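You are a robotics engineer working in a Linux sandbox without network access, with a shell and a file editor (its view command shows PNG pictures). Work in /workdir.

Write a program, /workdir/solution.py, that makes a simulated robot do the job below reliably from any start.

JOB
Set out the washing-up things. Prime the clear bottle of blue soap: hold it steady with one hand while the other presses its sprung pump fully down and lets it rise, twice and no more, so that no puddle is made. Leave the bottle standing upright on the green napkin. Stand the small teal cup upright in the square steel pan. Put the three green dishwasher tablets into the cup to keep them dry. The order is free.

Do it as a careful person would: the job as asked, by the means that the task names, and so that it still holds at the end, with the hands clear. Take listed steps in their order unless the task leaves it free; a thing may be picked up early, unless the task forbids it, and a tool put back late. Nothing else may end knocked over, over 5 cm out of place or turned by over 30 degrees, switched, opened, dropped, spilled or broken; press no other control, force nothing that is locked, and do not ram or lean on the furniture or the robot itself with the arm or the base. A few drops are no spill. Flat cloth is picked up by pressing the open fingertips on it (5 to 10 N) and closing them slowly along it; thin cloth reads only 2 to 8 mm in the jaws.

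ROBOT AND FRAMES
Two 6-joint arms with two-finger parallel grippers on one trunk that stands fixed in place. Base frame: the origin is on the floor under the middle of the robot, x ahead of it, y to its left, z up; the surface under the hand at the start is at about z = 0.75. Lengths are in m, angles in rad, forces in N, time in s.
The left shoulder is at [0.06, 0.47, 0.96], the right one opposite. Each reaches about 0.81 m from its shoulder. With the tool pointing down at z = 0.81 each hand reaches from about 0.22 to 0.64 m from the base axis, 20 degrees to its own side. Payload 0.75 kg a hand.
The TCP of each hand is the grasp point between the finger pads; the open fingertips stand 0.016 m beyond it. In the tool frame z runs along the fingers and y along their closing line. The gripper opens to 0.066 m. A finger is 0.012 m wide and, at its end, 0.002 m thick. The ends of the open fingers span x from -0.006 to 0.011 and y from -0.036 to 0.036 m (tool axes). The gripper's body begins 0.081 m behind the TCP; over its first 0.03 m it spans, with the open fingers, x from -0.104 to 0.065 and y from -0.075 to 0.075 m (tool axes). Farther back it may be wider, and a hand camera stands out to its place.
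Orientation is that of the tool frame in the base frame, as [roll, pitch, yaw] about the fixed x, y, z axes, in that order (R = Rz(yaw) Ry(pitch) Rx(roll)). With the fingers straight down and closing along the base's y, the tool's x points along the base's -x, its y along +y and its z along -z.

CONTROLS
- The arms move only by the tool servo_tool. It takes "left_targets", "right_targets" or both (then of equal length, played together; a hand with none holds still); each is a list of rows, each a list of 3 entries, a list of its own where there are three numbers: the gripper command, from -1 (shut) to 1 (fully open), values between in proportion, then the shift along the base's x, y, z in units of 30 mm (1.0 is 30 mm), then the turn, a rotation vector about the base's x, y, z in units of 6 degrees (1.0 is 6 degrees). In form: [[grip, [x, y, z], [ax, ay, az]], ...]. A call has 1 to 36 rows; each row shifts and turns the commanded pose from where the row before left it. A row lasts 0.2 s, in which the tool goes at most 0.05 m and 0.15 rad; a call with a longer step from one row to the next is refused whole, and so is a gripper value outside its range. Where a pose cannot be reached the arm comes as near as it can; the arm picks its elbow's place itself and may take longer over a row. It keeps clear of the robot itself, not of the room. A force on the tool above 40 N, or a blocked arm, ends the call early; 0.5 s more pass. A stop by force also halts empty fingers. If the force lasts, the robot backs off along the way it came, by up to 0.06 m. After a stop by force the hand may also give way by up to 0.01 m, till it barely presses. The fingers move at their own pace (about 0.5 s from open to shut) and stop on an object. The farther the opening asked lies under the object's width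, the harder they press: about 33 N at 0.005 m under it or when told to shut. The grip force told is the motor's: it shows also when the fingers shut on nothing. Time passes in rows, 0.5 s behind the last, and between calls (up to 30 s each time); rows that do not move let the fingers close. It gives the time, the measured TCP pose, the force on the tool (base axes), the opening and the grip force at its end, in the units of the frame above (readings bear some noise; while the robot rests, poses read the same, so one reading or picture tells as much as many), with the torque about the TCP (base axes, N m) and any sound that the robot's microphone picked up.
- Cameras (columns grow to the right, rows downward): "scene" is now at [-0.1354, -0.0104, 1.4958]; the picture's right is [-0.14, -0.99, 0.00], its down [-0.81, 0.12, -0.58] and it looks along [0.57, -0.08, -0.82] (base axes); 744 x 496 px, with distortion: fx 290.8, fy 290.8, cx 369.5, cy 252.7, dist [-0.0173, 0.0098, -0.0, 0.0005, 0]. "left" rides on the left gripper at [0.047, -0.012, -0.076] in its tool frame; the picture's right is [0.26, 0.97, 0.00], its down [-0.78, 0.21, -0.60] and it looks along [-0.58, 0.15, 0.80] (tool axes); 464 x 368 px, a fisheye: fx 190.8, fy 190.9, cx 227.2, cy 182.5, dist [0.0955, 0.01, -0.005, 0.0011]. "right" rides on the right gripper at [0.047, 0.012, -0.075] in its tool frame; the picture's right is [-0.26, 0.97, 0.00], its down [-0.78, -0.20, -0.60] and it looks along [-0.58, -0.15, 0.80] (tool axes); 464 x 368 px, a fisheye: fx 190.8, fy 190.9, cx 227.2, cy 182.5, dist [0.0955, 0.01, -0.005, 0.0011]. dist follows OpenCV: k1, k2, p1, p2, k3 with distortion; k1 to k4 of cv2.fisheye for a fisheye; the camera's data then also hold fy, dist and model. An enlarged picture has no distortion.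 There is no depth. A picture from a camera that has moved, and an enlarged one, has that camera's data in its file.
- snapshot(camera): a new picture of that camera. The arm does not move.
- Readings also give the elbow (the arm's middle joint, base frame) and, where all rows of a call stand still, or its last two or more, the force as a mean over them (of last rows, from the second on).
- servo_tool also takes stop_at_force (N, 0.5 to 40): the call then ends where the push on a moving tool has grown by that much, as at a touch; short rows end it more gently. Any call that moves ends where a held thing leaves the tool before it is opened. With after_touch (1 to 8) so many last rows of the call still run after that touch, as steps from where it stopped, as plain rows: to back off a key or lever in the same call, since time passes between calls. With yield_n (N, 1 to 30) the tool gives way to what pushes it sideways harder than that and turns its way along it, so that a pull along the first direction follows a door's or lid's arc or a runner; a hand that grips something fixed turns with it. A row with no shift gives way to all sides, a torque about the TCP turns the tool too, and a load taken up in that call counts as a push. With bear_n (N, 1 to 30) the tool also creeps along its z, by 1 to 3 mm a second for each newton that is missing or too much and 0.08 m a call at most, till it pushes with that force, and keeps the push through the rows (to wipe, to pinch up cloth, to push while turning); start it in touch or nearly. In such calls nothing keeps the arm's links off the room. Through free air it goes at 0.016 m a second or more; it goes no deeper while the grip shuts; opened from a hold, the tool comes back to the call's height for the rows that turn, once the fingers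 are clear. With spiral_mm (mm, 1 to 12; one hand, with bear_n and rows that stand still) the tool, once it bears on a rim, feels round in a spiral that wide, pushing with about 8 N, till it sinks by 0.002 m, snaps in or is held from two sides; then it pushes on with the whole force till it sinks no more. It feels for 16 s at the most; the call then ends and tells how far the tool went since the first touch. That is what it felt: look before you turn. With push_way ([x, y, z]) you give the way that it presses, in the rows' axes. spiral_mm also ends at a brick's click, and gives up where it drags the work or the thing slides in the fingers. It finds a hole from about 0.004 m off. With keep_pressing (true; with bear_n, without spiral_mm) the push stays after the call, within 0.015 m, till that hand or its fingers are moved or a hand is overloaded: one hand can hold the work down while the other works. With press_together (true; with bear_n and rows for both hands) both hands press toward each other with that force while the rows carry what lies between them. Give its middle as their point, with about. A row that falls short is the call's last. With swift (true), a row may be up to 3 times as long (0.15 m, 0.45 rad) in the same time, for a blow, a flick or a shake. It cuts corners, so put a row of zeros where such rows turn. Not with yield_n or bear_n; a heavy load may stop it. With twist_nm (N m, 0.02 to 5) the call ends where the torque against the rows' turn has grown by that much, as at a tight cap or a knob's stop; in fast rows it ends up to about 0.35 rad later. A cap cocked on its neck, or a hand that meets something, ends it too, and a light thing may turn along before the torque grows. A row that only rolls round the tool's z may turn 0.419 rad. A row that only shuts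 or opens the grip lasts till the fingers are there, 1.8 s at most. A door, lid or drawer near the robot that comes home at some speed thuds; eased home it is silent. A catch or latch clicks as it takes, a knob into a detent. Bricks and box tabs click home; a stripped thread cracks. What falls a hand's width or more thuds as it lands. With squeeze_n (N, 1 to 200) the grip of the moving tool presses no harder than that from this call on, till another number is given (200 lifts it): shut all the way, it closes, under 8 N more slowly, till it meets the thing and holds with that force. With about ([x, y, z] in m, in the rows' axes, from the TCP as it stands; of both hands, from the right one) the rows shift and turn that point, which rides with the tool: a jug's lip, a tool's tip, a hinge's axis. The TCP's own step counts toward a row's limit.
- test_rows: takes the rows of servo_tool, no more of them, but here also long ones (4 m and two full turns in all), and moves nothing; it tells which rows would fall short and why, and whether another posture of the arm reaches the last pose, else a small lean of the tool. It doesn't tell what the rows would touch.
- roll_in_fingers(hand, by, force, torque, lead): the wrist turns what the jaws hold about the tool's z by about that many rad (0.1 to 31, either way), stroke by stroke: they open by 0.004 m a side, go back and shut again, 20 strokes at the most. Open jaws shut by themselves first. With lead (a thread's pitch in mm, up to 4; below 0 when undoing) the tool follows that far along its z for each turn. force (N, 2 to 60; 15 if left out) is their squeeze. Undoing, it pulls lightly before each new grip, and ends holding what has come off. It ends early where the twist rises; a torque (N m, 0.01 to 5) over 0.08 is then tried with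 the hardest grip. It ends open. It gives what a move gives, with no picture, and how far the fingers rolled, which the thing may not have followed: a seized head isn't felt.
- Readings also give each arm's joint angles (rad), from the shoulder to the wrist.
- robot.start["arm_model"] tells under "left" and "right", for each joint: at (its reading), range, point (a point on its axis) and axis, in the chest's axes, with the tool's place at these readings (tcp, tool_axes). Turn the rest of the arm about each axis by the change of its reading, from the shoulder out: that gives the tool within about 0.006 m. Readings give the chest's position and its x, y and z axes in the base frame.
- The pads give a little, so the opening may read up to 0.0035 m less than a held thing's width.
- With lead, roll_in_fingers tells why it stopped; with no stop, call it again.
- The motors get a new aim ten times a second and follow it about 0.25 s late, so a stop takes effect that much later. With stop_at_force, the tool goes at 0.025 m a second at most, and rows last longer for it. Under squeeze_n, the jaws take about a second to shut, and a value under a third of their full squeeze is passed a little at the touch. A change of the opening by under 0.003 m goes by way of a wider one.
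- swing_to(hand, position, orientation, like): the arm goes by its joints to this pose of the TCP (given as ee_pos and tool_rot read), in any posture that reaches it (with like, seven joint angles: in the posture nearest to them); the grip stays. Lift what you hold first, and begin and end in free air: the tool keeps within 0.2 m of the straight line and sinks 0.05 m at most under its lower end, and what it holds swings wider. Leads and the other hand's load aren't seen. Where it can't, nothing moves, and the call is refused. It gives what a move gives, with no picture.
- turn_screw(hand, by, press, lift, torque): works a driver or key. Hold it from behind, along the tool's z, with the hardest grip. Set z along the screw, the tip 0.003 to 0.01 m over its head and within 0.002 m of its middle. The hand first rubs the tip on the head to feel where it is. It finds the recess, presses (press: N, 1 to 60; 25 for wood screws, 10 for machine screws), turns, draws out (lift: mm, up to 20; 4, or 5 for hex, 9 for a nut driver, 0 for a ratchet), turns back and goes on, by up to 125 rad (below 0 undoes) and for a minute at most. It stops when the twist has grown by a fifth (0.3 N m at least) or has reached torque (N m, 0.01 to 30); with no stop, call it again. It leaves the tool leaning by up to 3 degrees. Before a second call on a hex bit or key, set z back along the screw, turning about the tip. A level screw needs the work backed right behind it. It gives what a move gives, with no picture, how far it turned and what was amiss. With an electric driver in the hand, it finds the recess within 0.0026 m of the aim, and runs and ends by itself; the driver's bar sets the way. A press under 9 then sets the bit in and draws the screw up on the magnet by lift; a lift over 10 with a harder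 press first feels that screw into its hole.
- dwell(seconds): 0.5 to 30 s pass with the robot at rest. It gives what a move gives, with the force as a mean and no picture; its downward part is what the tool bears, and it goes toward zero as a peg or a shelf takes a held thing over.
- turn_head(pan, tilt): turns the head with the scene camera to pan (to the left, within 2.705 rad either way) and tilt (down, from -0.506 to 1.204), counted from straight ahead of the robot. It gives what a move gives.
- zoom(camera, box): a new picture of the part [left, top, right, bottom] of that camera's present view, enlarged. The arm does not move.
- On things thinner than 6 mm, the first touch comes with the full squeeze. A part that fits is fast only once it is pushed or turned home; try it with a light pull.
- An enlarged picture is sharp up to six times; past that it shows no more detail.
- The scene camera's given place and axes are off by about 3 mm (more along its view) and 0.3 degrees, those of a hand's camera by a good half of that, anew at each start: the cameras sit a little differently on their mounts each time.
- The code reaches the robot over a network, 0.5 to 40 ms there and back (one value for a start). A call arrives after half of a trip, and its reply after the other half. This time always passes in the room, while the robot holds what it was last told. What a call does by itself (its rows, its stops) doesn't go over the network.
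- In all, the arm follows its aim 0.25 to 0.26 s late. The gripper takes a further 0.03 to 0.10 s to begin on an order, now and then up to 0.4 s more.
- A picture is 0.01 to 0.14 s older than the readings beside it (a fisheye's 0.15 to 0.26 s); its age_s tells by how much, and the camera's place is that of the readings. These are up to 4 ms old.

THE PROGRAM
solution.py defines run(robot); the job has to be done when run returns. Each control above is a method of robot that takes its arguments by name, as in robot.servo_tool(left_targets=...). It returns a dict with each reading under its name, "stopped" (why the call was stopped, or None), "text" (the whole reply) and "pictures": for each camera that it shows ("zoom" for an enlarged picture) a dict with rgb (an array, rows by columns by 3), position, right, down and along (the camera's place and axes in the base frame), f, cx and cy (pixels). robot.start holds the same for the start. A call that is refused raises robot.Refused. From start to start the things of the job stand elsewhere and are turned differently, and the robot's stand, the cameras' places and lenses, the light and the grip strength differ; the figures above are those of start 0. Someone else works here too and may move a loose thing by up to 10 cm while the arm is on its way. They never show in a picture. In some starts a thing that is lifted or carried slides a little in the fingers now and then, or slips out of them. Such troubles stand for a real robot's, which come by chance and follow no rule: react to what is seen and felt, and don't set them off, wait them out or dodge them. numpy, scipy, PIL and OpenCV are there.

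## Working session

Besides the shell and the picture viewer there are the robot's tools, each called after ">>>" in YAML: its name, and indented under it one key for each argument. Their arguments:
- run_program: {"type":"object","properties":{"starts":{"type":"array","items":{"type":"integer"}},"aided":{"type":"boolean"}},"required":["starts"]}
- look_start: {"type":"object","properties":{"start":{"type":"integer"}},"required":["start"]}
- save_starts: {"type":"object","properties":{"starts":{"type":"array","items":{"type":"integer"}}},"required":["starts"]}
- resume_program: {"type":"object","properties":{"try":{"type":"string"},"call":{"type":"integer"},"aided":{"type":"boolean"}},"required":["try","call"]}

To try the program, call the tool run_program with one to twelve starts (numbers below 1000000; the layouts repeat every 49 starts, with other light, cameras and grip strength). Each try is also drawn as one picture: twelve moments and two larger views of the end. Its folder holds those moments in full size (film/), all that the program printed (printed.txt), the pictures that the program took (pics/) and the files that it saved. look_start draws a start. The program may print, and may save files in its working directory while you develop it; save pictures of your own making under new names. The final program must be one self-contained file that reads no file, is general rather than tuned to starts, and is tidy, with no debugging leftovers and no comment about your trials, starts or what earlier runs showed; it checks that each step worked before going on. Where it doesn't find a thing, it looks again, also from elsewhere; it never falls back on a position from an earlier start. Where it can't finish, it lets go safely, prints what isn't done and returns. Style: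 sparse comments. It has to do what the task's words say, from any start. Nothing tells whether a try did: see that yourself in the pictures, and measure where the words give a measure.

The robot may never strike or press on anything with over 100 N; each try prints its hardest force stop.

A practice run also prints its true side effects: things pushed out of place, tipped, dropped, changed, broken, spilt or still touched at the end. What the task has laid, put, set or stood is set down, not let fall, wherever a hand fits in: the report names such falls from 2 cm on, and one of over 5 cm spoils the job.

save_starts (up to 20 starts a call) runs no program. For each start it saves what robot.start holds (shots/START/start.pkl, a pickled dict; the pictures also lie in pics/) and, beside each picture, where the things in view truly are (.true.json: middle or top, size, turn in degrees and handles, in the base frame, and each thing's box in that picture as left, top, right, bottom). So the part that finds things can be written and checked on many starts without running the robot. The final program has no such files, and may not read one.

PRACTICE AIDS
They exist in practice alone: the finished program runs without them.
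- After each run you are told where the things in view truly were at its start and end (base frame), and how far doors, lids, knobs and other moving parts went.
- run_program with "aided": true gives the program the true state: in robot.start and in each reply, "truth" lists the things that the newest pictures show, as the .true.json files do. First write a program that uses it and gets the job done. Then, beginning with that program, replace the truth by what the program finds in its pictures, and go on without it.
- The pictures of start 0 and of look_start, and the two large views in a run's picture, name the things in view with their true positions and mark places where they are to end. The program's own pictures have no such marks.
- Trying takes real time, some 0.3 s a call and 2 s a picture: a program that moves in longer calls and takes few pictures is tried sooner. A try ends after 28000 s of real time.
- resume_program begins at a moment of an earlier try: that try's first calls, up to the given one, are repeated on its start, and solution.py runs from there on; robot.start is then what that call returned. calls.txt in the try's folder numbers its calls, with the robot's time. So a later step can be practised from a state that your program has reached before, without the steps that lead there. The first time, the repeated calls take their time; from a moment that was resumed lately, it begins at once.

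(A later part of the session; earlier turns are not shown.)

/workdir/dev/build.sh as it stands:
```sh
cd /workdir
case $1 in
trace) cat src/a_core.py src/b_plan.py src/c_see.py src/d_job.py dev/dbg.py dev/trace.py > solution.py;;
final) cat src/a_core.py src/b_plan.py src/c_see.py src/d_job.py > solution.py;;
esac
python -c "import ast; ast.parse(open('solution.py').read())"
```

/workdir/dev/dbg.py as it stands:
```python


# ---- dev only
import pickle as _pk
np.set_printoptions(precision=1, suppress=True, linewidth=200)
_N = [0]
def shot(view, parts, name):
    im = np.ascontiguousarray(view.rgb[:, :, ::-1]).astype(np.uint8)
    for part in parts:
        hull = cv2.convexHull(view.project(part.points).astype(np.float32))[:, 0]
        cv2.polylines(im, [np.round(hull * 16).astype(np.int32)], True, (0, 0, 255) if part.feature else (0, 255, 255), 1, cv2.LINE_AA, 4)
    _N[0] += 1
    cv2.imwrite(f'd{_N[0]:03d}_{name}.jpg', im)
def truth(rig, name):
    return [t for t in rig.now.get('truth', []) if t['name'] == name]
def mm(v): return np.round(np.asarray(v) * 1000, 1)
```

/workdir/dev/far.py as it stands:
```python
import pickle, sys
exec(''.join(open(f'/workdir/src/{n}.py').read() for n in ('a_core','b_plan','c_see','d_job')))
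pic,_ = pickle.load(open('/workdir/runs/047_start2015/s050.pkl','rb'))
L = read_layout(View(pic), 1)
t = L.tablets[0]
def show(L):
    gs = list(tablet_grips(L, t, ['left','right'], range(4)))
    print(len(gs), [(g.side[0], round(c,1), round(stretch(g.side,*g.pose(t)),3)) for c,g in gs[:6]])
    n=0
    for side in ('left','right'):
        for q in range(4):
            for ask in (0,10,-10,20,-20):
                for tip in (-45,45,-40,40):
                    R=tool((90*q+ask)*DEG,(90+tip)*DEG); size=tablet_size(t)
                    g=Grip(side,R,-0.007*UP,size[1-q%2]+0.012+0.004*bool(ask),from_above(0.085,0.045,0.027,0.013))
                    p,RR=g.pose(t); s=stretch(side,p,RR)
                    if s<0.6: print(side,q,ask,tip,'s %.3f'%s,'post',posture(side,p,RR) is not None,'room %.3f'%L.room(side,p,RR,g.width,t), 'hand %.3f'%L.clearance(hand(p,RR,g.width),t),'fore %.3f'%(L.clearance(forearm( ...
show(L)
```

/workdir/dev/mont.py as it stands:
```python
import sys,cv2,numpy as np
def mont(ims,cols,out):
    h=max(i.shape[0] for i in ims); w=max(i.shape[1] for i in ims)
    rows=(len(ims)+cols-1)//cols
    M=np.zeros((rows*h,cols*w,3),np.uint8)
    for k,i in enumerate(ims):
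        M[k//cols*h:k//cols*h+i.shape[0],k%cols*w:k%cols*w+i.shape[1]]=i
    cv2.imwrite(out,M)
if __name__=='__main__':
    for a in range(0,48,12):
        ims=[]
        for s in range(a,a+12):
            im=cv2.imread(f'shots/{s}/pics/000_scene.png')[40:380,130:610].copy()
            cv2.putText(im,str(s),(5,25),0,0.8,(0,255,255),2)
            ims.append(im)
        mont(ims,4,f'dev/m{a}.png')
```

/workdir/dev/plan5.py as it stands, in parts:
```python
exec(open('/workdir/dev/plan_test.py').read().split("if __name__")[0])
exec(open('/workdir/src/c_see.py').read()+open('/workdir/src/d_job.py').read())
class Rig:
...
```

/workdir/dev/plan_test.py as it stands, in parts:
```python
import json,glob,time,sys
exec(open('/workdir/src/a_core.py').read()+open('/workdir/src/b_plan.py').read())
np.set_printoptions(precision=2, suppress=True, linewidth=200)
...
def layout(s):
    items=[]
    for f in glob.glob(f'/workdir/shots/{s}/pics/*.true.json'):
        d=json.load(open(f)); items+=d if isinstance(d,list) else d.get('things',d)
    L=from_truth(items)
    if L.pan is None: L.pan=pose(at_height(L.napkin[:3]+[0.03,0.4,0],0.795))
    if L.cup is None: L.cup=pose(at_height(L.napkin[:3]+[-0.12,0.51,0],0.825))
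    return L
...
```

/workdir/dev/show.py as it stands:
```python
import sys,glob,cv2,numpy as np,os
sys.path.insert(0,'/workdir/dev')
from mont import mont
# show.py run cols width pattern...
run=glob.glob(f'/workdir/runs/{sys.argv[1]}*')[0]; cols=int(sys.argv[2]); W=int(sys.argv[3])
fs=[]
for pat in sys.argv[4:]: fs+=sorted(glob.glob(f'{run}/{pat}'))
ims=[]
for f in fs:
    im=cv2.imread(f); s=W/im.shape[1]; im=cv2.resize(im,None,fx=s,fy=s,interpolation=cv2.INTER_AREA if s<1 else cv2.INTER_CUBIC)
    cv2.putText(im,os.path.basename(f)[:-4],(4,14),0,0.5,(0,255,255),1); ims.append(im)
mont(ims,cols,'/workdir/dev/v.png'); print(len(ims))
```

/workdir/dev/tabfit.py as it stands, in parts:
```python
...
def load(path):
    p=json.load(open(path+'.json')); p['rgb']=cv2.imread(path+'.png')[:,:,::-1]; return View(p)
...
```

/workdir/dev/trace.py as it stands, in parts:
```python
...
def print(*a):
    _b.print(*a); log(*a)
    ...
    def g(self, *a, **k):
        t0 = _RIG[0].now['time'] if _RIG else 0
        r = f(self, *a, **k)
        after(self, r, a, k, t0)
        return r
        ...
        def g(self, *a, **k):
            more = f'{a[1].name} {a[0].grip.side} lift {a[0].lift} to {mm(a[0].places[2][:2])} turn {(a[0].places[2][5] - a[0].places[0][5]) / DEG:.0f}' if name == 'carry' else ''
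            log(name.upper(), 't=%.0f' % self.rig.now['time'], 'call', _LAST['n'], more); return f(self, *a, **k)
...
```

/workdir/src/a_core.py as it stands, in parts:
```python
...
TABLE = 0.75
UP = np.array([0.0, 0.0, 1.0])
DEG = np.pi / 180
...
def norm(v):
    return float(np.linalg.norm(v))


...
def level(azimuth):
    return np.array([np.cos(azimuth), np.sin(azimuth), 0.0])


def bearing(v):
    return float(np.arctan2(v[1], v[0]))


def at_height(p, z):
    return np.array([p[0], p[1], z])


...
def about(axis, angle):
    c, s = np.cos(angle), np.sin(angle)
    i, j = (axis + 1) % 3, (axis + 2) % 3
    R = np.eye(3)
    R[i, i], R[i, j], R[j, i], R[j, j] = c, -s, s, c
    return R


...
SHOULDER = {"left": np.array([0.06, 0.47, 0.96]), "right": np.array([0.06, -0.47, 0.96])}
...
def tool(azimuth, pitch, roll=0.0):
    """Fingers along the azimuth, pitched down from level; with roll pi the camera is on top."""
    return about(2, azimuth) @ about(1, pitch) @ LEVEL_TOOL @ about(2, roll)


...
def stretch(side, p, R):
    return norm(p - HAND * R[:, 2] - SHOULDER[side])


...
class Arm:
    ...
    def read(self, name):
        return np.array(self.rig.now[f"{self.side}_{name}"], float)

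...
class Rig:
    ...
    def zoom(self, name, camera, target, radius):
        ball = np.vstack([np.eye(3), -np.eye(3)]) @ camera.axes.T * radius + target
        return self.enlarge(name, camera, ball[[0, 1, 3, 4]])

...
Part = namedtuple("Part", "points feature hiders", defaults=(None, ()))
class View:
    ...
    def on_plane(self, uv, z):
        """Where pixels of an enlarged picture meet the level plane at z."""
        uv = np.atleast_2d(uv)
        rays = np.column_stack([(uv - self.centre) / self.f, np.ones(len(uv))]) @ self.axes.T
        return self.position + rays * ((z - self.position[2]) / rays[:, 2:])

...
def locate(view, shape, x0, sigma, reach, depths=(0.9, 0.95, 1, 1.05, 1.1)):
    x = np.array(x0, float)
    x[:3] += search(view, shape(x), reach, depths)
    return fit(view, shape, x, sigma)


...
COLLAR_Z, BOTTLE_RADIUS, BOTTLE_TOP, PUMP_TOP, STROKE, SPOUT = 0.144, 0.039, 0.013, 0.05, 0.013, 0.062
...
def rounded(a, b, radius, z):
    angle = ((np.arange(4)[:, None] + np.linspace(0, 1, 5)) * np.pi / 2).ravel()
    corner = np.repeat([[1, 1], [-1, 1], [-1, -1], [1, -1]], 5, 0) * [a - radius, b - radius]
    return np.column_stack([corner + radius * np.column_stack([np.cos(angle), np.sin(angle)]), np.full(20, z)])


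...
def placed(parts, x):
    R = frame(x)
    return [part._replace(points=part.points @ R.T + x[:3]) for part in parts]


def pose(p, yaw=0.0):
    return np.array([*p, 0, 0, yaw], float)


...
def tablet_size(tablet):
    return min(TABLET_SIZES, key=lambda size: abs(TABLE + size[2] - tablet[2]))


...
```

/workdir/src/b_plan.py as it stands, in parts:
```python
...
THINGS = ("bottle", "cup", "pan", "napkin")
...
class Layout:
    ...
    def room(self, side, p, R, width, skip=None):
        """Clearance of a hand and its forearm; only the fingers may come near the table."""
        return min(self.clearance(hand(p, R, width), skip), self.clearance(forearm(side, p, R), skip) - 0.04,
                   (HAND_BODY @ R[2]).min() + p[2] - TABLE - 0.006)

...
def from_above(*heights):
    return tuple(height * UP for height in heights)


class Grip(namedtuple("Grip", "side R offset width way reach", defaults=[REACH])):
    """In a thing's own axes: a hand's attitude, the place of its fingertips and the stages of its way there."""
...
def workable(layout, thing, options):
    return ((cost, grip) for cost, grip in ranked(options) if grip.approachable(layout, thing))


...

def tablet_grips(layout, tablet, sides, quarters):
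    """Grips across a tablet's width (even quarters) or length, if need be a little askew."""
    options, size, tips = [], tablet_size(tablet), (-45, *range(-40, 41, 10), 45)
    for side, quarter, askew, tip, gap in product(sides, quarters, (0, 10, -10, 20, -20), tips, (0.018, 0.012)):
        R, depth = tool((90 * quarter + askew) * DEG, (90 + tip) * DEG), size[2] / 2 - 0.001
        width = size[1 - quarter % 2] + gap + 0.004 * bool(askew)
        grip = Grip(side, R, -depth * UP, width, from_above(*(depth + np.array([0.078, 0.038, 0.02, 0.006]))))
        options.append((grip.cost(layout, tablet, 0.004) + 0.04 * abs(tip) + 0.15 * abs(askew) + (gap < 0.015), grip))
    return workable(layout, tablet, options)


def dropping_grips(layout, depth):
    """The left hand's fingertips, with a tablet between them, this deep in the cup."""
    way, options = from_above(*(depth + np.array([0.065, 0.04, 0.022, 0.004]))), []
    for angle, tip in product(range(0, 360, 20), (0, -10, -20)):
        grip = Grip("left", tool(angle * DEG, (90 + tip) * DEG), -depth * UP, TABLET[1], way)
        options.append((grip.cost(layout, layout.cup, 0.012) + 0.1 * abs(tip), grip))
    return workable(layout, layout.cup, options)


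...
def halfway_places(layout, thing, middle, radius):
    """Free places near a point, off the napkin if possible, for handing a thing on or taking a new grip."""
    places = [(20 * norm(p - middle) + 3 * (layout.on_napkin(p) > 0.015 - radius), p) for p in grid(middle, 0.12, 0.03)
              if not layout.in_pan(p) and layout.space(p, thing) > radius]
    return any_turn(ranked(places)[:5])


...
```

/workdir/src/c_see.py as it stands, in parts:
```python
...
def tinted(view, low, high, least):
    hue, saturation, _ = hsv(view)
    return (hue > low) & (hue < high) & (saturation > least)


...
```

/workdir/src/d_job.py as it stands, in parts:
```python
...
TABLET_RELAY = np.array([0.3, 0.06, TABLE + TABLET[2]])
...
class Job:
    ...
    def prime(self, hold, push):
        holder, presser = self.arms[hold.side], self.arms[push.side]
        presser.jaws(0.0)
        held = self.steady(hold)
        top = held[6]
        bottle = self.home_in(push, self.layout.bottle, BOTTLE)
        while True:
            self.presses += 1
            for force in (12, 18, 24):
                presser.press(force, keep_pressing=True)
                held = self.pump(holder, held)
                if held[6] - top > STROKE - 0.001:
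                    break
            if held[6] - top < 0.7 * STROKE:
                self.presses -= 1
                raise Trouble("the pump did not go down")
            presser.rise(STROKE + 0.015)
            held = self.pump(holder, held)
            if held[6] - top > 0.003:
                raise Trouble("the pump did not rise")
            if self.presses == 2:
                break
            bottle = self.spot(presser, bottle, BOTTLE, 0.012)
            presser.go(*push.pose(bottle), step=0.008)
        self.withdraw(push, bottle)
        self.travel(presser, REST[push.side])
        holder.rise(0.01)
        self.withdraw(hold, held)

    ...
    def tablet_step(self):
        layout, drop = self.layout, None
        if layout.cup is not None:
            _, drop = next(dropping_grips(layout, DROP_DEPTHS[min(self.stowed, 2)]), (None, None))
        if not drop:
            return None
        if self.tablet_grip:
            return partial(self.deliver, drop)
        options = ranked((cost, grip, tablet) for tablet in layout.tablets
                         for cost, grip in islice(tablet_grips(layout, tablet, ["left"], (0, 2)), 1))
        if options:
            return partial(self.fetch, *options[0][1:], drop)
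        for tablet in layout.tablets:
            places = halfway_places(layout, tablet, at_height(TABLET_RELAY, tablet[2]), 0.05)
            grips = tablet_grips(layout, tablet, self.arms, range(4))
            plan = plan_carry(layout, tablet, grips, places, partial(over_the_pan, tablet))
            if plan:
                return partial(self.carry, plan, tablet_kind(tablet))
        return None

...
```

```bash
cd /workdir; cat > dev/far2.py <<'EOF'
exec(open('/workdir/dev/plan5.py').read().split("if __name__=='__main__'")[0])
rng=np.random.default_rng(int(sys.argv[1]))
for s in map(int,sys.argv[2:]):
    res=[]; t0=time.time()
    for k in range(14):
        L=layout(s); d=pose([*rng.normal(0,0.009,2),0])
        for n in THINGS: setattr(L,n,getattr(L,n)+d)
        L.bottle=pose(at_height(L.napkin,TABLE+COLLAR_Z),rng.uniform(0,1))
        t=max(L.tablets,key=lambda t:norm((t[:3]-SHOULDER['left'])[:2]))
        L.tablets=[t+d+pose([*rng.normal(0,0.0015,2),0],rng.normal(0,0.04))]
        j=Job(None); j.layout=L; j.stowed=2; j.presses=2
        st=j.tablet_step()
        if not st: res.append('X(%.0f,%.0f)'%(d[0]*1e3,d[1]*1e3))
        elif st.func.__name__=='fetch': res.append('T')
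        else:
            c=st.args[0]; g=c.grip; res.append('%s%.0f/%.0f/%.0f'%(g.side[0],1e3*stretch(g.side,*g.pose(c.places[0])),1e3*L.room(g.side,*g.pose(c.places[0]),g.width,c.places[0]),1e3*norm(g.offset[:2])))
    print(s,*res,'%.1fs'%((time.time()-t0)/14),flush=True)
EOF
(python dev/far2.py 1 6 26 2 3 > dev/f0.txt & python dev/far2.py 2 6 4 7 36 > dev/f1.txt; wait); cat dev/f0.txt dev/f1.txt
```

```text
6 r586/10/0 r580/12/0 r574/11/0 r577/5/0 r564/5/0 X(19,-10) r569/7/0 r573/11/0 X(5,8) r576/13/0 r580/11/0 X(2,7) T r574/13/0 0.2s
26 r567/13/0 r571/13/0 r567/19/0 r568/13/0 r570/13/0 r567/19/0 r557/12/0 r567/13/0 r574/21/0 r568/13/0 r569/13/0 r572/19/0 r573/20/0 r572/13/0 0.3s
2 l485/16/0 T l489/14/0 l485/14/0 l509/18/0 l502/13/0 l486/14/0 l493/19/0 l488/15/0 l488/16/0 l484/19/0 l488/17/0 l485/20/0 l475/16/0 1.7s
3 r516/34/0 r521/33/0 r547/25/0 r521/32/0 r527/32/0 r523/32/0 r545/27/0 r526/30/0 r515/32/0 r530/35/0 r544/28/0 r518/33/0 r546/28/0 r527/32/0 0.8s
6 r579/5/0 r583/10/0 r573/10/0 r578/6/0 T r586/11/0 r586/8/0 r570/8/0 r577/7/0 X(1,9) r583/7/0 r566/8/0 r573/13/0 X(16,3) 0.2s
4 T T T T T T T T T T T T T T 0.1s
7 T T T T T T T T T T T T T T 0.1s
36 l440/17/0 l439/14/0 T l424/15/0 l421/9/0 T l423/12/0 T l425/15/0 l437/15/0 T T l421/12/0 l432/14/0 0.9s
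```

```bash
cd /workdir; python - <<'EOF'
p='src/b_plan.py'; s=open(p).read()
old=s[s.index('def tablet_grips'):s.index('def dropping_grips')]
new='''def tablet_grips(layout, tablet, sides, quarters, off_middle=0.0):
    """Grips across a tablet's width (even quarters) or length, if need be a little askew or toward its near end."""
    options, size, tips = [], tablet_size(tablet), (-45, *range(-40, 41, 10), 45)
    for side, quarter, askew, tip, gap in product(sides, quarters, (0, 10, -10, 20, -20), tips, (0.018, 0.012)):
        R, depth = tool((90 * quarter + askew) * DEG, (90 + tip) * DEG), size[2] / 2 - 0.001
        width = size[1 - quarter % 2] + gap + 0.004 * bool(askew)
        offset = off_middle * np.sign(tip) * size * level(90 * quarter * DEG) - depth * UP
        grip = Grip(side, R, offset, width, from_above(*(depth + np.array([0.078, 0.038, 0.02, 0.006]))))
        cost = grip.cost(layout, tablet, 0.001 if off_middle else 0.004)
        options.append((cost + 0.04 * abs(tip) + 0.15 * abs(askew) + (gap < 0.015), grip))
    return workable(layout, tablet, options)


'''
open(p,'w').write(s.replace(old,new))
p='src/d_job.py'; s=open(p).read()
old='''        for tablet in layout.tablets:
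            places = halfway_places(layout, tablet, at_height(TABLET_RELAY, tablet[2]), 0.05)
            grips = tablet_grips(layout, tablet, self.arms, range(4))
'''
new='''        for off_middle, tablet in product((0.0, 0.22), layout.tablets):
            places = halfway_places(layout, tablet, at_height(TABLET_RELAY, tablet[2]), 0.05)
            grips = tablet_grips(layout, tablet, self.arms, range(4), off_middle)
'''
assert old in s; s=s.replace(old,new)
s=s.replace('for force in (12, 18, 24):','for force in (17, 22, 27):')
open(p,'w').write(s)
EOF
(python dev/far2.py 1 6 6 6 > dev/f0.txt & python dev/far2.py 2 6 6 6 > dev/f1.txt; wait); cat dev/f0.txt dev/f1.txt; cat >> dev/far.py <<'EOF'
print([(g.side[0], round(c,1), round(stretch(g.side,*g.pose(t)),3), np.round(g.offset*1e3), round(L.room(g.side,*g.pose(t),g.width,t),4)) for c,g in tablet_grips(L, t, ['left','right'], range(4), 0.22)])
EOF
python dev/far.py | tail -1
```

```text
6 r586/10/0 r580/12/0 r574/11/0 r577/5/0 r564/5/0 r583/9/8 r569/7/0 r573/11/0 r582/13/8 r576/13/0 r580/11/0 r580/12/8 T r574/13/0 0.3s
6 l579/2/8 r582/9/8 r581/8/0 r583/11/0 r585/10/8 r582/8/0 r582/7/0 r578/7/0 r578/11/0 r577/6/0 r581/10/0 r581/8/0 r574/10/0 r579/9/0 0.3s
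6 r575/12/0 r577/7/0 r580/12/8 r577/8/0 r570/4/0 r580/8/0 r576/13/0 r578/10/0 r578/7/0 r578/8/0 r568/9/0 r584/11/0 r579/8/0 r574/12/0 0.3s
6 r579/5/0 r583/10/0 r573/10/0 r578/6/0 T r586/11/0 r586/8/0 r570/8/0 r577/7/0 l567/1/8 r583/7/0 r566/8/0 r573/13/0 r584/13/8 0.3s
6 r575/7/0 r583/13/0 r576/11/0 r583/8/0 l565/1/8 r578/4/0 r578/6/0 r574/7/0 r586/13/8 r582/11/0 r572/9/0 r579/7/0 r580/10/0 r573/12/0 0.3s
6 l578/2/8 T l575/1/8 l585/2/8 r586/9/0 r581/13/0 r579/13/0 r585/8/8 r576/11/0 r582/10/0 r580/4/0 r580/11/0 r564/7/0 r571/5/0 0.3s
[('l', np.float64(8.8), 0.573, array([-8.,  0., -7.]), np.float64(0.0021)), ('l', np.float64(8.9), 0.571, array([-8., -0., -7.]), np.float64(0.0015)), ('l', np.float64(9.1), 0.576, array([-8., -0., -7.]), np.float64(0.0017)), ('l', np.float64(9.6), 0.571, array([-8., -0., -7.]), np.float64(0.0044)), ('l', np.float64(9.6), 0.573, array([-8.,  0., -7.]), np.float64(0.004)), ('l', np.float64(9.8), 0.576, array([-8., -0., -7.]), np.float64(0.0037)), ('l', np.float64(10.2), 0.586, array([-8.,  0., -7.]), np.float64(0.0011)), ('l', np.float64(10.7), 0.589, array([-8., -0., -7.]), np.float64(0.0017)), ('l', np.float64(10.9), 0.586, array([-8.,  0., -7.]), np.float64(0.004)), ('r', np.float64(11.2), 0.585, array([-8., -0., -7.]), np.float64(0.0114)), ('r', np.float64(11.4), 0.581, array([-8., -0., -7.]), np.float64(0.0133)), ('l', np.float64(11.6), 0.589, array([-8., -0., -7.]), np.float64(0.0029)), ('r', np.float64(12.0), 0.585, array([-8., -0., -7.]), np.float64(0.0133)), ('r', np.float64(12.4), 0.581, array([-8., -0., -7.]), np.float64(0.0133))]
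```

```bash
cd /workdir; cat dev/resume.py; sed -n 195,200p runs/047_start2015/calls.txt | cut -c1-150
```

```text
def run(robot):
    start = dict(robot.dwell(seconds=0.5)); start['pictures'] = {}
    for cam in ('scene', 'left', 'right'):
        start['pictures'][cam] = robot.snapshot(camera=cam)['pictures'][cam]
    class Proxy:
        def __getattr__(s, n): return start if n == 'start' else getattr(robot, n)
    job = Job(Proxy())
    job.presses, job.stowed = PRESSES, STOWED
    SETUP(job)
    job.run()
195 192.3 s servo_tool
196 193.2 s servo_tool
197 194.8 s swing_to
198 194.9 s zoom
199 199.4 s servo_tool
200 200.8 s swing_to
```

```bash
cd /workdir; sh dev/build.sh trace; cat dev/resume.py >> solution.py; cat >> solution.py <<'EOF'
PRESSES, STOWED = 2, 2
def SETUP(job): pass
EOF
```

```text
(no output)
```

>>> resume_program:
  try: "047_start2015"
  call: 197

```text
start 2015: the program ran to its end; ended at 306 s after 105 calls; force stops 0; side effects: none; picture: runs/048_start2015/film.png
truly, at the start (base frame, m): hand soap bottle middle [0.425, 0.062, 0.828], turned 179.0 degrees; hand soap pump middle [0.425, 0.066, 0.928], slid to -0.0 (shut 0.0, open 0.013); green napkin middle [0.57, -0.21, 0.75], its own corners [[0.697, -0.041, 0.75], [0.4, -0.083, 0.75], [0.442, -0.379, 0.75], [0.739, -0.338, 0.75]], 100% lying open; brush cup middle [0.45, 0.3, 0.788], turned 180.0 degrees; cakepan top [0.6, 0.19, 0.754], turned -180.0 degrees; dishwasher tablet middle [0.358, 0.191, 0.758], turned 137.0 degrees; dishwasher tablet middle [0.341, 0.091, 0.758], turned -57.0 degrees; dishwasher tablet middle [0.565, 0.052, 0.758], turned -157.0 degrees; bunch of keys middle [0.45, -0.23, 0.754], turned -150.0 degrees
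truly, at the end (base frame, m): hand soap bottle middle [0.549, -0.233, 0.829], turned 141.0 degrees; hand soap pump middle [0.552, -0.23, 0.929], slid to -0.0 (shut 0.0, open 0.013); green napkin middle [0.565, -0.202, 0.75], its own corners [[0.697, -0.043, 0.75], [0.402, -0.085, 0.75], [0.455, -0.37, 0.75], [0.716, -0.327, 0.75]], 93% lying open; brush cup middle [0.56, 0.211, 0.792], turned 173.0 degrees; cakepan top [0.6, 0.19, 0.754], turned -180.0 degrees; dishwasher tablet middle [0.56, 0.214, 0.798], turned 157.0 degrees; bunch of keys middle [0.453, -0.228, 0.754], turned -152.0 degrees
truly, parts that move: hand soap pump slides from 0 (shut) to 13 (open) mm: -0 at the start, -0 to 13 on the way, -0 at the end
Done.
```

```bash
cd /workdir; head -48 runs/048_start2015/trace.txt | cut -c1-190; grep -E "^SURVEY|^CARRY|^FETCH" runs/048_start2015/trace.txt | cut -c1-200; echo; grep -n -B14 -A16 "^STOP" runs/047_start2041/trace.txt | cut -c1-200
```

```text
SURVEY s001 {'bot': '552 -221 51', 'cup': '453 317 0', 'pan': '602 205 0', 'nap': '576 -196 9'} ['566 64 24 h16'] [([456.3, -223.4], 41)] gap -161.2
   truth 
CARRY t=196 call 3 the tablet left lift 0.063 to [300.  60.] turn -4
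 l jaws[0.048] c4 p [ 282.8  398.8 1095.4] w 47.9 g 0.2 F [-0.3 -1.1  0.9] | 
 l go c7 off [ 0.7  0.8 -0.9] w 47.9 | 
  d002 see tab jump [  3.2 -11.2   1.6] lean/yaw [ 0.  -0.  -1.8] q 0.79
 l go c9 off [-0.5  0.   0.3] w 47.9 | 
  d003 see tab jump [-2.  -0.2 -3.8] lean/yaw [ 0.   0.  -0.1] q 0.69
 l go c11 off [-1.   1.8  0.2] w 47.9 | 
  d004 see tab jump [-1.6 -1.8  0.9] lean/yaw [ 0.1  0.  -0.3] q 0.61
 l go c13 off [ 1.4 -1.7  0.4] w 47.9 | 
  d005 see tab jump [-1.2 -1.8  1.8] lean/yaw [0.1 0.  0.2] q 0.55
 l go c15 off [ 0.8 -0.9  3.6] w 47.9 | 
  FINAL tab err [16.1 -2.2 -1.6] q 0.56 pitch 45 stretch 0.577
 l jaws[0.0] c17 p [550.3  42.7 776.6] w 24.9 g 33.2 F [-10.4  14.8   5.8] | 
   HIGHF servo_tool c19 left [ 20.  -27.9  -6.6] stretch 0.575
 l go c19 off [ 0.3 -0.5 -0. ] w 24.9 | 
  HOVER off [ 0.3 -0.5 -0. ] stretch 0.575 dt 4.9
  d006 INHAND tab [-14.8  -3.4   2.9] lean [ 0.1 -0. ] q 0.87 
 l go c22 off [-1.2 -0.8  1.8] w 24.9 | 
  HOVER off [-1.2 -0.8  1.8] stretch 0.502 dt 7.3
  d007 INHAND tab [-15.9  -3.3   3.3] lean [ 0. -0.] q 0.84 
 l go c24 off [1.2 1.2 2.1] w 24.9 | 
  HOVER off [1.2 1.2 2.1] stretch 0.456 dt 2.4
  d008 INHAND tab [-17.6  -6.5   3.7] lean [ 0. -0.] q 0.80 
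 l press[2.0, 2.6] c27 p [283.2  39.6 778.7] w 24.9 g 33.3 F [-2.3 10.6  8.9] | 
 l jaws[0.048] c28 p [283.7  40.  779.4] w 47.9 g 0.0 F [0.4 8.  1.8] | 
 l rise[0.008] c30 p [282.4  39.9 790.1] w 47.9 g 0.0 F [  5.1 -14.9  -9.6] | 
 l go c31 off [-0.6  0.4 -0.8] w 47.9 | 
 l go c32 off [ 1.3 -2.  -0.3] w 47.9 | 
SURVEY s009 {'bot': '552 -221 52', 'cup': '453 317 0', 'pan': '602 205 0', 'nap': '576 -196 9'} ['302 58 12 h16'] [([456.3, -223.4], 41)] gap -161.3
   truth 
FETCH t=243 call 35 
 l jaws[0.044] c36 p [ 282.7  399.2 1095.8] w 43.9 g 0.0 F [10.3 -4.5  8.7] | 
 l go c39 off [ 0.3 -0.3 -0.3] w 43.9 | 
  d010 see tab jump [ 1.7 -7.2 -2.8] lean/yaw [ 0.   0.  -3.7] q 1.00
 l go c41 off [-1.4  0.6 -1.1] w 43.9 | 
  d011 see tab jump [-1.7 -0.2 -3.1] lean/yaw [ 0.   0.1 -0.4] q 0.99
 l go c43 off [-0.9  1.4 -0.1] w 43.9 | 
  d012 see tab jump [ 0.4 -0.8  1.6] lean/yaw [0.  0.1 0.4] q 1.00
 l go c45 off [ 0.2 -0.8 -0.2] w 43.9 | 
  d013 see tab jump [ 0.5 -1.2  0.3] lean/yaw [ 0.1  0.1 -0.1] q 1.00
 l go c47 off [1.1 2.7 0.2] w 43.9 | 
  FINAL tab err [1.9 1.9 0.5] q 1.00 pitch 89 stretch 0.486
 l jaws[0.0] c49 p [307.4  51.6 770.1] w 24.8 g 33.0 F [0.4 0.  7.1] | 
 l go c50 off [ 0.5 -2.4 -1.8] w 24.8 | 
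  HOVER off [ 0.5 -2.4 -1.8] stretch 0.496 dt 1.5
  d014 INHAND tab [-2.6 -0.4  3.7] lean [0. 0.] q 1.00 
SURVEY s001 {'bot': '552 -221 51', 'cup': '453 317 0', 'pan': '602 205 0', 'nap': '576 -196 9'} ['566 64 24 h16'] [([456.3, -223.4], 41)] gap -161.2
CARRY t=196 call 3 the tablet left lift 0.063 to [300.  60.] turn -4
SURVEY s009 {'bot': '552 -221 52', 'cup': '453 317 0', 'pan': '602 205 0', 'nap': '576 -196 9'} ['302 58 12 h16'] [([456.3, -223.4], 41)] gap -161.3
FETCH t=243 call 35 
SURVEY s019 {'bot': '552 -221 51', 'cup': '448 314 0', 'pan': '602 205 0', 'nap': '576 -196 9'} [] [([456.3, -223.4], 41)] gap -161.4
CARRY t=270 call 69 the cup left lift 0.063 to [561.7 224.6] turn -0
SURVEY s027 {'bot': '552 -221 52', 'cup': '565 227 -0', 'pan': '603 205 0', 'nap': '576 -196 9'} [] [([456.3, -223.4], 41)] gap -161.4

8-  d003 see bot jump [ 3.  -2.   5.9] lean/yaw [ 6.9  3.2 -0. ] q 0.98
9- r go c12 off [-1.2  0.8  5.3] w 59.9 | 
10-  d004 see bot jump [ 1.6 -2.2 -3.6] lean/yaw [ 6.6  3.2 -0. ] q 0.91
11- r go c14 off [-1.9 -1.7 -1.9] w 59.9 | 
12-  d005 see bot jump [ 2.9 -4.5 -1.8] lean/yaw [ 6.6  2.9 -0. ] q 0.76
13- r go c16 off [ 0.9 -0.9 -0.5] w 59.9 | 
14-  d006 see bot jump [ 2.2 -3.3  1.5] lean/yaw [6.9 2.7 0. ] q 0.77
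15- r go c18 off [-0.3 -0.3  0.4] w 59.9 | 
16-  FINAL bot err [ 1.6  1.5 -1.8] q 0.71 pitch 37 stretch 0.546
17- r jaws[0.0] c20 p [565.4   8.9 937.5] w 37.5 g 26.2 F [-4.4 -3.1  3.7] | 
18-  PLACE bot [-0.1  0.1]
19- r go c24 off [1.  0.6 1.1] w 37.5 | 
20-  HOVER off [1.  0.6 1.1] stretch 0.551 dt 3.0
21-  d007 INHAND bot [-1.3 -1.6  4.2] lean [-0.2  0.4] q 0.72 
22:STOP call 27 stopped in row 1 (right hand): the held thing left the tool; the comma
23-Looking again: the right arm was stopped: stopped in row 1 (right hand): the held thing left the tool; the commanded pose is now the measured one.
24- r jaws[0.06] c28 p [487.1 -20.1 984.3] w 59.9 g 0.0 F [-3.4 -1.5 -0.4] | 
25- r rise[0.01] c30 p [488.7 -19.7 994.3] w 59.9 g 0.0 F [-1.6 -0.4 -7.7] | 
26- r go c31 off [ 3.5  1.3 -2.1] w 59.9 | 
27-SURVEY s008 {'bot': '468 6 242', 'cup': '400 297 -0', 'pan': '548 187 0', 'nap': '519 -209 8'} ['364 176 84 h16', '256 114 156 h16', '364 58 100 h16'] [([399.0, -235.9], 40)] gap 31.2
28-   truth 
29-CARRY t=40 call 33 the bottle right lift 0.025 to [393.9 -33.6] turn 36
30- r jaws[0.06] c34 p [ 282.3 -398.6 1094.1] w 59.9 g 0.0 F [8.3 2.1 2. ] | 
31- r go c36 off [ 0.2 -0.5 -7.4] w 59.9 | 
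32-  d009 see bot jump [ 2.4  5.5 13.8] lean/yaw [6.5 3.7 0. ] q 0.86
33- r go c38 off [-0.4 -0.9 -3.8] w 59.9 | 
34-  d010 see bot jump [ 5.8 -3.7  2.3] lean/yaw [ 7.1  3.2 -0. ] q 0.82
35- r go c40 off [-0.7 -1.2  9. ] w 59.9 | 
36-  d011 see bot jump [ 3.1 -2.6  0.8] lean/yaw [6.5 2.7 0. ] q 0.81
37- r go c42 off [-0.1 -1.3  0.9] w 59.9 | 
38-  d012 see bot jump [ 1.1 -3.4 -3. ] lean/yaw [ 6.   2.9 -0. ] q 0.71
```

```bash
cd /workdir; python dev/show.py 048 3 420 'd00[2-7]*'
```

```text
6
```

View /workdir/dev/v.png

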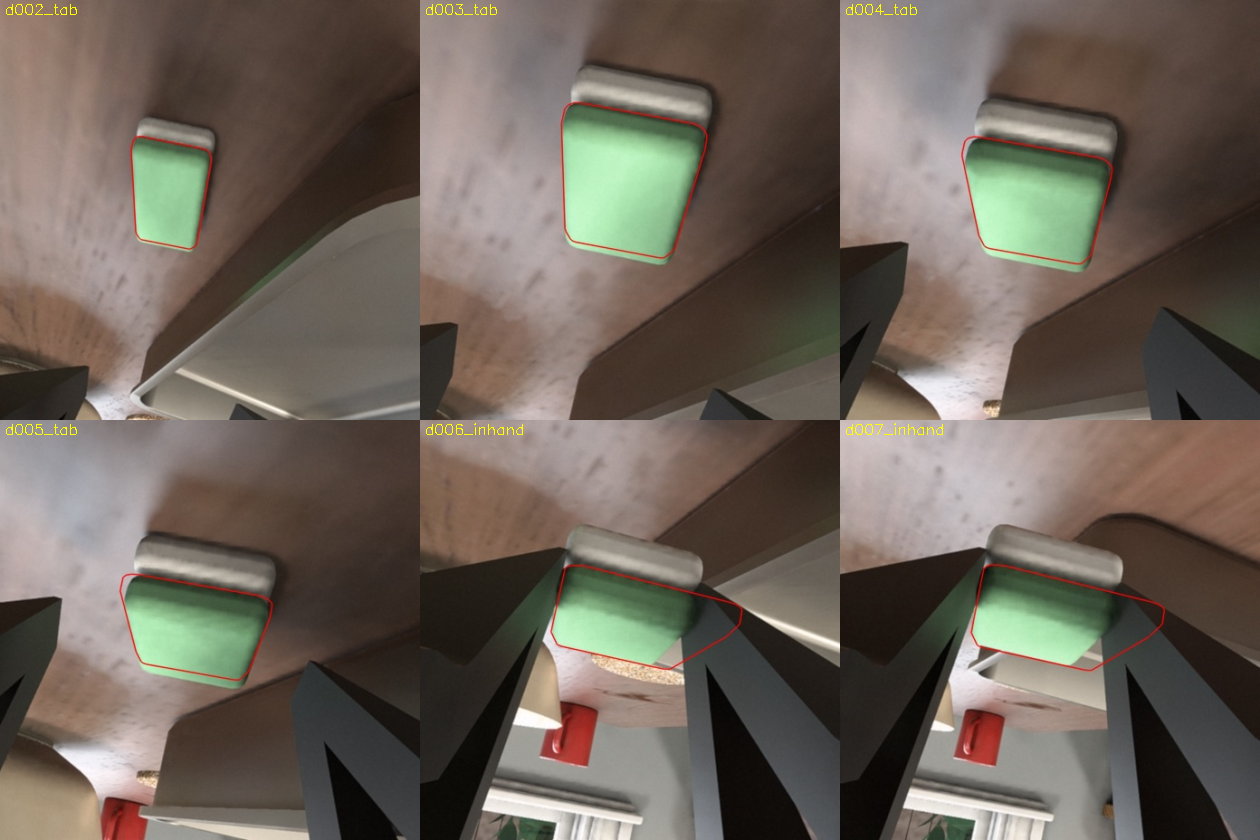

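```bash
cd /workdir; grep -h " see tab" runs/0{2[4-9],3[0-7],47}_*/trace.txt | awk '{print $NF}' | sort -n | awk '{a[int($1*10)]++} END{for(k=0;k<=10;k++) print k/10, a[k]+0}' | paste -s; grep -H "FINAL tab" runs/0{2[4-9],3[0-7],47}_*/trace.txt | awk '{for(i=1;i<=NF;i++) if($i=="pitch" && $(i+1)<72) print}' | cut -c1-130; ls runs/048_start2015/pics | head -12; cat runs/048_start2015/pics/$(ls runs/048_start2015/pics | grep zoom | grep json | head -1) | head -c 600
```

```text
0 7	0.1 1	0.2 3	0.3 2	0.4 0	0.5 2	0.6 3	0.7 40	0.8 54	0.9 181	1 280
runs/025_start251/trace.txt:  FINAL tab err [ 0.4  0.5 -1.2] q 0.57 pitch 45 stretch 0.571
runs/025_start271/trace.txt:  FINAL tab err [ 1.7  0.5 -0.7] q 1.00 pitch 70 stretch 0.517
runs/025_start271/trace.txt:  FINAL tab err [-1.   0.1  1. ] q 0.98 pitch 70 stretch 0.451
runs/025_start271/trace.txt:  FINAL tab err [ 0.1  1.1 -5.7] q 0.81 pitch 51 stretch 0.559
runs/029_start248/trace.txt:  FINAL tab err [-2.1 -0.2  0.4] q 0.68 pitch 70 stretch 0.553
runs/029_start265/trace.txt:  FINAL tab err [-0.1  0.7 -0.7] q 1.00 pitch 70 stretch 0.452
runs/029_start278/trace.txt:  FINAL tab err [ 1.4 -1.3 -1.1] q 1.00 pitch 70 stretch 0.556
runs/029_start286/trace.txt:  FINAL tab err [3.4 0.2 2.6] q 0.73 pitch 69 stretch 0.549
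runs/033_start312/trace.txt:  FINAL tab err [-0.1 -0.7 -0.5] q 0.64 pitch 70 stretch 0.546
runs/033_start327/trace.txt:  FINAL tab err [1.9 2.1 3.5] q 0.86 pitch 69 stretch 0.507
runs/033_start327/trace.txt:  FINAL tab err [ 1.6  0.3 -0.4] q 0.89 pitch 60 stretch 0.544
runs/033_start331/trace.txt:  FINAL tab err [1.3 1.5 1.3] q 1.00 pitch 70 stretch 0.574
runs/034_start309/trace.txt:  FINAL tab err [ 0.7  0.2 -0.3] q 0.68 pitch 70 stretch 0.550
runs/034_start331/trace.txt:  FINAL tab err [-0.3  2.5  0.9] q 0.47 pitch 70 stretch 0.547
runs/034_start331/trace.txt:  FINAL tab err [ 0.9 -1.3 -1. ] q 1.00 pitch 70 stretch 0.573
runs/035_start349/trace.txt:  FINAL tab err [ 1.  -1.1 -3.8] q 0.52 pitch 45 stretch 0.577
runs/035_start380/trace.txt:  FINAL tab err [-0.1  1.5  1.3] q 0.99 pitch 70 stretch 0.573
runs/037_start1013/trace.txt:  FINAL tab err [0.2 0.8 1. ] q 1.00 pitch 60 stretch 0.544
runs/037_start1017/trace.txt:  FINAL tab err [ 1.1 -1.8  0.1] q 0.99 pitch 69 stretch 0.574
runs/037_start1044/trace.txt:  FINAL tab err [-1.4 -0.6 -0. ] q 1.00 pitch 70 stretch 0.547
runs/047_start2024/trace.txt:  FINAL tab err [-0.4  1.6  0.5] q 0.99 pitch 70 stretch 0.548
runs/047_start2046/trace.txt:  FINAL tab err [0.1 0.6 1.8] q 1.00 pitch 70 stretch 0.574
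227_scene.json
227_scene.png
228_left.json
228_left.png
229_right.json
229_right.png
230_zoom.json
230_zoom.png
231_zoom.json
231_zoom.png
232_zoom.json
232_zoom.png
{"position": [0.236, 0.3997, 1.1712], "right": [0.0433, 0.9991, 0.0066], "down": [0.8098, -0.0389, 0.5854], "along": [0.5851, -0.0199, -0.8107], "f": 373.5, "cx": 225.6, "cy": 307.0, "age_s": 0.229}
```

```bash
cd /workdir; cat > dev/tabfit2.py <<'EOF'
import glob, json, sys
from PIL import Image
exec(''.join(open(f'/workdir/src/{n}.py').read() for n in ('a_core','b_plan','c_see')))
def parts(h): return [Part(np.vstack([rounded(0.0165, 0.0114, 0.0015, 0), rounded(0.018, 0.0129, 0.003, -0.002), rounded(0.018, 0.0129, 0.003, -h)]), "green")]
rows=[]
for run in sys.argv[1:]:
  for f in sorted(glob.glob(f'/workdir/runs/{run}/pics/*zoom.json')):
    d=json.load(open(f))
    if d['position'][2]>0.97: continue
    d['rgb']=np.array(Image.open(f[:-4]+'png').convert('RGB')); v=View(d)
    c=v.size//2; g=tinted(v,85,160,0.15)
    if g[c[1]-10:c[1]+10,c[0]-10:c[0]+10].mean()<0.8: continue
    x0=v.on_plane(c,TABLE+0.016)[0]
    best=max((locate(v,lambda x:placed(parts(0.004),x),pose(x0,y),[0.01,0.01,0.01,0.005,0.005,0.2],0.012) for y in np.radians(range(0,180,20))),key=lambda r:r[1])
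    if best[1]<0.3: continue
    x0=pose(best[0][:3],best[0][5]); ray=x0[:3]-v.position; el=np.degrees(np.arcsin(-ray[2]/norm(ray)))
    out=[]
    for h,s in ((0.004,0.005),(0.004,0.03),(0.006,0.005),(0.006,0.03),(0.0075,0.005),(0.0075,0.03)):
        x,q=locate(v,lambda x:placed(parts(h),x),x0,[0.01,0.01,0.01,s,s,0.2],0.012)
        e=(x[:3]-x0[:3])@about(2,bearing(ray)); out.append([q,e[0]*1e3,e[2]*1e3])
    rows.append((el,norm(ray),out))
for lo,hi in ((0,45),(45,60),(60,75),(75,91)):
    sel=np.array([o for el,r,o in rows if lo<=el<hi])
    if len(sel): print(lo,hi,len(sel),' | '.join('q %.2f/%.2f r %.1f z %.1f±%.1f'%(sel[:,k,0].mean(),sel[:,k,0].min(),sel[:,k,1].mean(),sel[:,k,2].mean(),sel[:,k,2].std()) for k in range(6)))
EOF
python dev/tabfit2.py 048_start2015 025_start251 035_start349 047_start2024 025_start271 034_start331
```

```text
0 45 28 q 0.58/0.36 r -8.3 z 2.6±4.2 | q 0.67/0.36 r -7.6 z 2.5±4.2 | q 0.64/0.38 r -3.3 z 2.0±5.6 | q 0.71/0.36 r -3.3 z 2.0±5.6 | q 0.59/0.33 r -5.4 z 3.7±6.7 | q 0.69/0.33 r -5.5 z 3.6±6.8
45 60 25 q 0.57/0.33 r -0.6 z 2.1±5.4 | q 0.58/0.33 r -0.5 z 2.0±5.4 | q 0.57/0.35 r -0.3 z 1.6±5.1 | q 0.58/0.35 r -0.3 z 1.7±5.3 | q 0.54/0.35 r -0.6 z 2.2±4.9 | q 0.55/0.35 r -0.5 z 2.2±4.9
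60 75 106 q 0.73/0.31 r -1.7 z 4.7±9.2 | q 0.74/0.27 r -1.7 z 4.8±9.2 | q 0.69/0.27 r -1.0 z 3.7±9.7 | q 0.72/0.29 r -1.0 z 3.8±9.6 | q 0.65/0.27 r -0.8 z 4.3±9.6 | q 0.70/0.27 r -0.8 z 4.2±9.6
75 91 32 q 0.87/0.47 r 0.2 z -0.7±4.9 | q 0.88/0.47 r 0.2 z -0.6±4.9 | q 0.88/0.50 r 0.2 z -0.8±2.9 | q 0.88/0.50 r 0.3 z -0.8±2.9 | q 0.88/0.50 r 0.3 z -0.9±2.9 | q 0.88/0.50 r 0.3 z -0.9±2.9
```

```bash
cd /workdir; grep -n -B9 -A6 -E "^Looking again: the (bottle|cup)" runs/047_start2041/trace.txt | cut -c1-210; grep -E "^SURVEY|^CARRY|^FETCH|^PRIME" runs/047_start2041/trace.txt | cut -c1-150
```

```text
54- r go c61 off [ 0.9  1.4 -5.9] w 59.6 | 
55- r go c62 off [0.9 0.5 0.5] w 59.6 | 
56-SURVEY s016 {'bot': '393 -40 278', 'cup': '400 297 -0', 'pan': '548 187 0', 'nap': '519 -207 8'} ['364 176 84 h16', '364 58 100 h16', '256 114 156 h16'] [([399.4, -235.7], 41)] gap -6.0
57-   truth 
58-PRIME t=77 call 65 
59- l jaws[0.0] c66 p [ 280.7  399.7 1094.9] w 0.0 g 19.8 F [ 5.  -0.1  5.5] | 
60- r jaws[0.06] c67 p [ 283.3 -398.2 1093.9] w 59.6 g 0.1 F [10.4  4.   3. ] | 
61- r go c70 off [-1.3 -0.6 -1.7] w 59.6 | 
62-  d017 see bot jump [ 21.5   4.9 -15.7] lean/yaw [-1.  -2.3 -0. ] q 0.21
63:Looking again: the bottle is not where it was.
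64- r jaws[0.06] c72 p [ 411.  -132.   963.8] w 59.6 g 0.1 F [ 3.1 -1.2  5.6] | 
65- r rise[0.01] c74 p [ 410.5 -132.3  972.6] w 59.6 g 0.2 F [ 0.1  0.1 -9.7] | 
66- r go c75 off [1.3 0.3 1.9] w 59.6 | 
67-SURVEY s018 {'bot': '393 -40 278', 'cup': '400 297 -0', 'pan': '548 187 0', 'nap': '519 -208 8'} ['364 176 84 h16', '364 58 100 h16', '256 114 156 h16'] [([399.4, -235.7], 41)] gap -6.1
68-   truth 
69-PRIME t=93 call 78 
--
243-  d067 see cup jump [-3.5 -1.6  4.4] lean/yaw [-1.1  0.6 -0. ] q 0.89
244- l go c269 off [-0.8 -0.3  0.4] w 19.9 | 
245-  d068 see cup jump [ 1.1  1.9 -1.3] lean/yaw [-2.1  0.8 -0. ] q 1.00
246- l go c271 off [-1.1  1.  -0.8] w 19.9 | 
247-  d069 see cup jump [ 1.   1.8 -0.8] lean/yaw [-2.3  1.   0. ] q 1.00
248- l go c273 off [ 0.3 -0.2 -0.1] w 19.9 | 
249-  FINAL cup err [-1.3  0.1 -0.5] q 0.99 pitch 87 stretch 0.356
250- l jaws[0.0] c275 p [374.8 316.7 827.9] w 4.5 g 26.0 F [-5.9  3.5  6.4] | 
251- l go c276 off [ 4.2 -0.6  2.5] w 0.0 | 
252:Looking again: the cup is not in the fingers.
253- l jaws[0.02] c277 p [380.5 319.9 894.8] w 19.9 g 0.1 F [ 1.9 -1.  -9.2] | 
254- l rise[0.01] c278 p [381.1 319.6 910.7] w 19.9 g 0.1 F [ 0.8  0.3 -9.7] | 
255- l go c279 off [1.1 0.9 0.3] w 19.9 | 
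256-SURVEY s070 {'bot': '502 -200 287', 'cup': '344 321 -0', 'pan': '548 187 -0', 'nap': '521 -210 6'} [] [([400.8, -236.1], 40)] gap -171.7
257-   truth 
258-CARRY t=275 call 282 the cup left lift 0.063 to [535.2 194.2] turn 0
SURVEY s001 {'bot': '549 22 205', 'cup': '400 297 -0', 'pan': '548 187 0', 'nap': '519 -209 8'} ['364 176 80 h16', '256 114 156 h16', '364 58 100 h16'
CARRY t=3 call 5 the bottle right lift 0.025 to [394.  -33.8] turn 73
SURVEY s008 {'bot': '468 6 242', 'cup': '400 297 -0', 'pan': '548 187 0', 'nap': '519 -209 8'} ['364 176 84 h16', '256 114 156 h16', '364 58 100 h16']
CARRY t=40 call 33 the bottle right lift 0.025 to [393.9 -33.6] turn 36
SURVEY s016 {'bot': '393 -40 278', 'cup': '400 297 -0', 'pan': '548 187 0', 'nap': '519 -207 8'} ['364 176 84 h16', '364 58 100 h16', '256 114 156 h16
PRIME t=77 call 65 
SURVEY s018 {'bot': '393 -40 278', 'cup': '400 297 -0', 'pan': '548 187 0', 'nap': '519 -208 8'} ['364 176 84 h16', '364 58 100 h16', '256 114 156 h16
PRIME t=93 call 78 
SURVEY s028 {'bot': '393 -41 279', 'cup': '400 297 -0', 'pan': '548 187 0', 'nap': '519 -208 8'} ['364 176 84 h16', '256 114 156 h16', '364 58 100 h16
CARRY t=143 call 132 the bottle right lift 0.025 to [ 518.7 -207.6] turn 1
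SURVEY s036 {'bot': '502 -200 287', 'cup': '400 297 -0', 'pan': '548 187 0', 'nap': '521 -210 6'} ['364 176 84 h16', '364 58 100 h16', '256 114 156 h1
FETCH t=178 call 165 
SURVEY s046 {'bot': '502 -200 287', 'cup': '400 297 -0', 'pan': '548 187 0', 'nap': '521 -210 6'} ['364 176 84 h16', '364 58 100 h16'] [([400.8, -236.
FETCH t=205 call 198 
SURVEY s056 {'bot': '502 -200 287', 'cup': '400 296 -0', 'pan': '548 187 0', 'nap': '521 -210 6'} ['364 58 100 h16'] [([400.8, -236.1], 40)] gap -171.
FETCH t=231 call 231 
SURVEY s066 {'bot': '502 -200 287', 'cup': '400 296 -0', 'pan': '548 187 0', 'nap': '521 -210 6'} [] [([400.8, -236.1], 40)] gap -171.7
CARRY t=256 call 263 the cup left lift 0.063 to [535.1 194.4] turn 0
SURVEY s070 {'bot': '502 -200 287', 'cup': '344 321 -0', 'pan': '548 187 -0', 'nap': '521 -210 6'} [] [([400.8, -236.1], 40)] gap -171.7
CARRY t=275 call 282 the cup left lift 0.063 to [535.2 194.2] turn 0
SURVEY s077 {'bot': '502 -200 287', 'cup': '529 197 -0', 'pan': '548 187 -0', 'nap': '521 -210 6'} [] [([400.8, -236.1], 40)] gap -171.7
```

```bash
cd /workdir; python dev/show.py '047_start2041' 3 420 'd0[12][79]_bot*'; sed -n 69,80p runs/047_start2041/trace.txt | cut -c1-150
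```

```text
4
PRIME t=93 call 78 
 r jaws[0.0] c79 p [ 282.3 -399.  1094.5] w 0.0 g 20.4 F [7.6 1.  2. ] | 
 l jaws[0.06] c80 p [ 280.8  399.5 1094.5] w 59.6 g 0.0 F [-1.2  0.8 -0.9] | 
 l go c83 off [-1.7  1.1 -2. ] w 59.6 | 
  d019 see bot jump [9.8 2.1 8.1] lean/yaw [-1.9  2.   0. ] q 0.88
 l go c85 off [ 2.2 -0.9  2.7] w 59.6 | 
  d020 see bot jump [1.9 1.  6. ] lean/yaw [-2.  2. -0.] q 0.88
 l go c87 off [-0.8  0.3 -2. ] w 59.6 | 
  d021 see bot jump [-3.2 -3.  -3.8] lean/yaw [-1.7  2.2  0. ] q 0.84
 l go c89 off [-0.4  0.7 -1. ] w 59.6 | 
  d022 see bot jump [-0.4  1.4 -2.5] lean/yaw [-1.5  2.2  0. ] q 0.83
 l go c91 off [ 0.4 -1.1  2.2] w 59.6 | 
```

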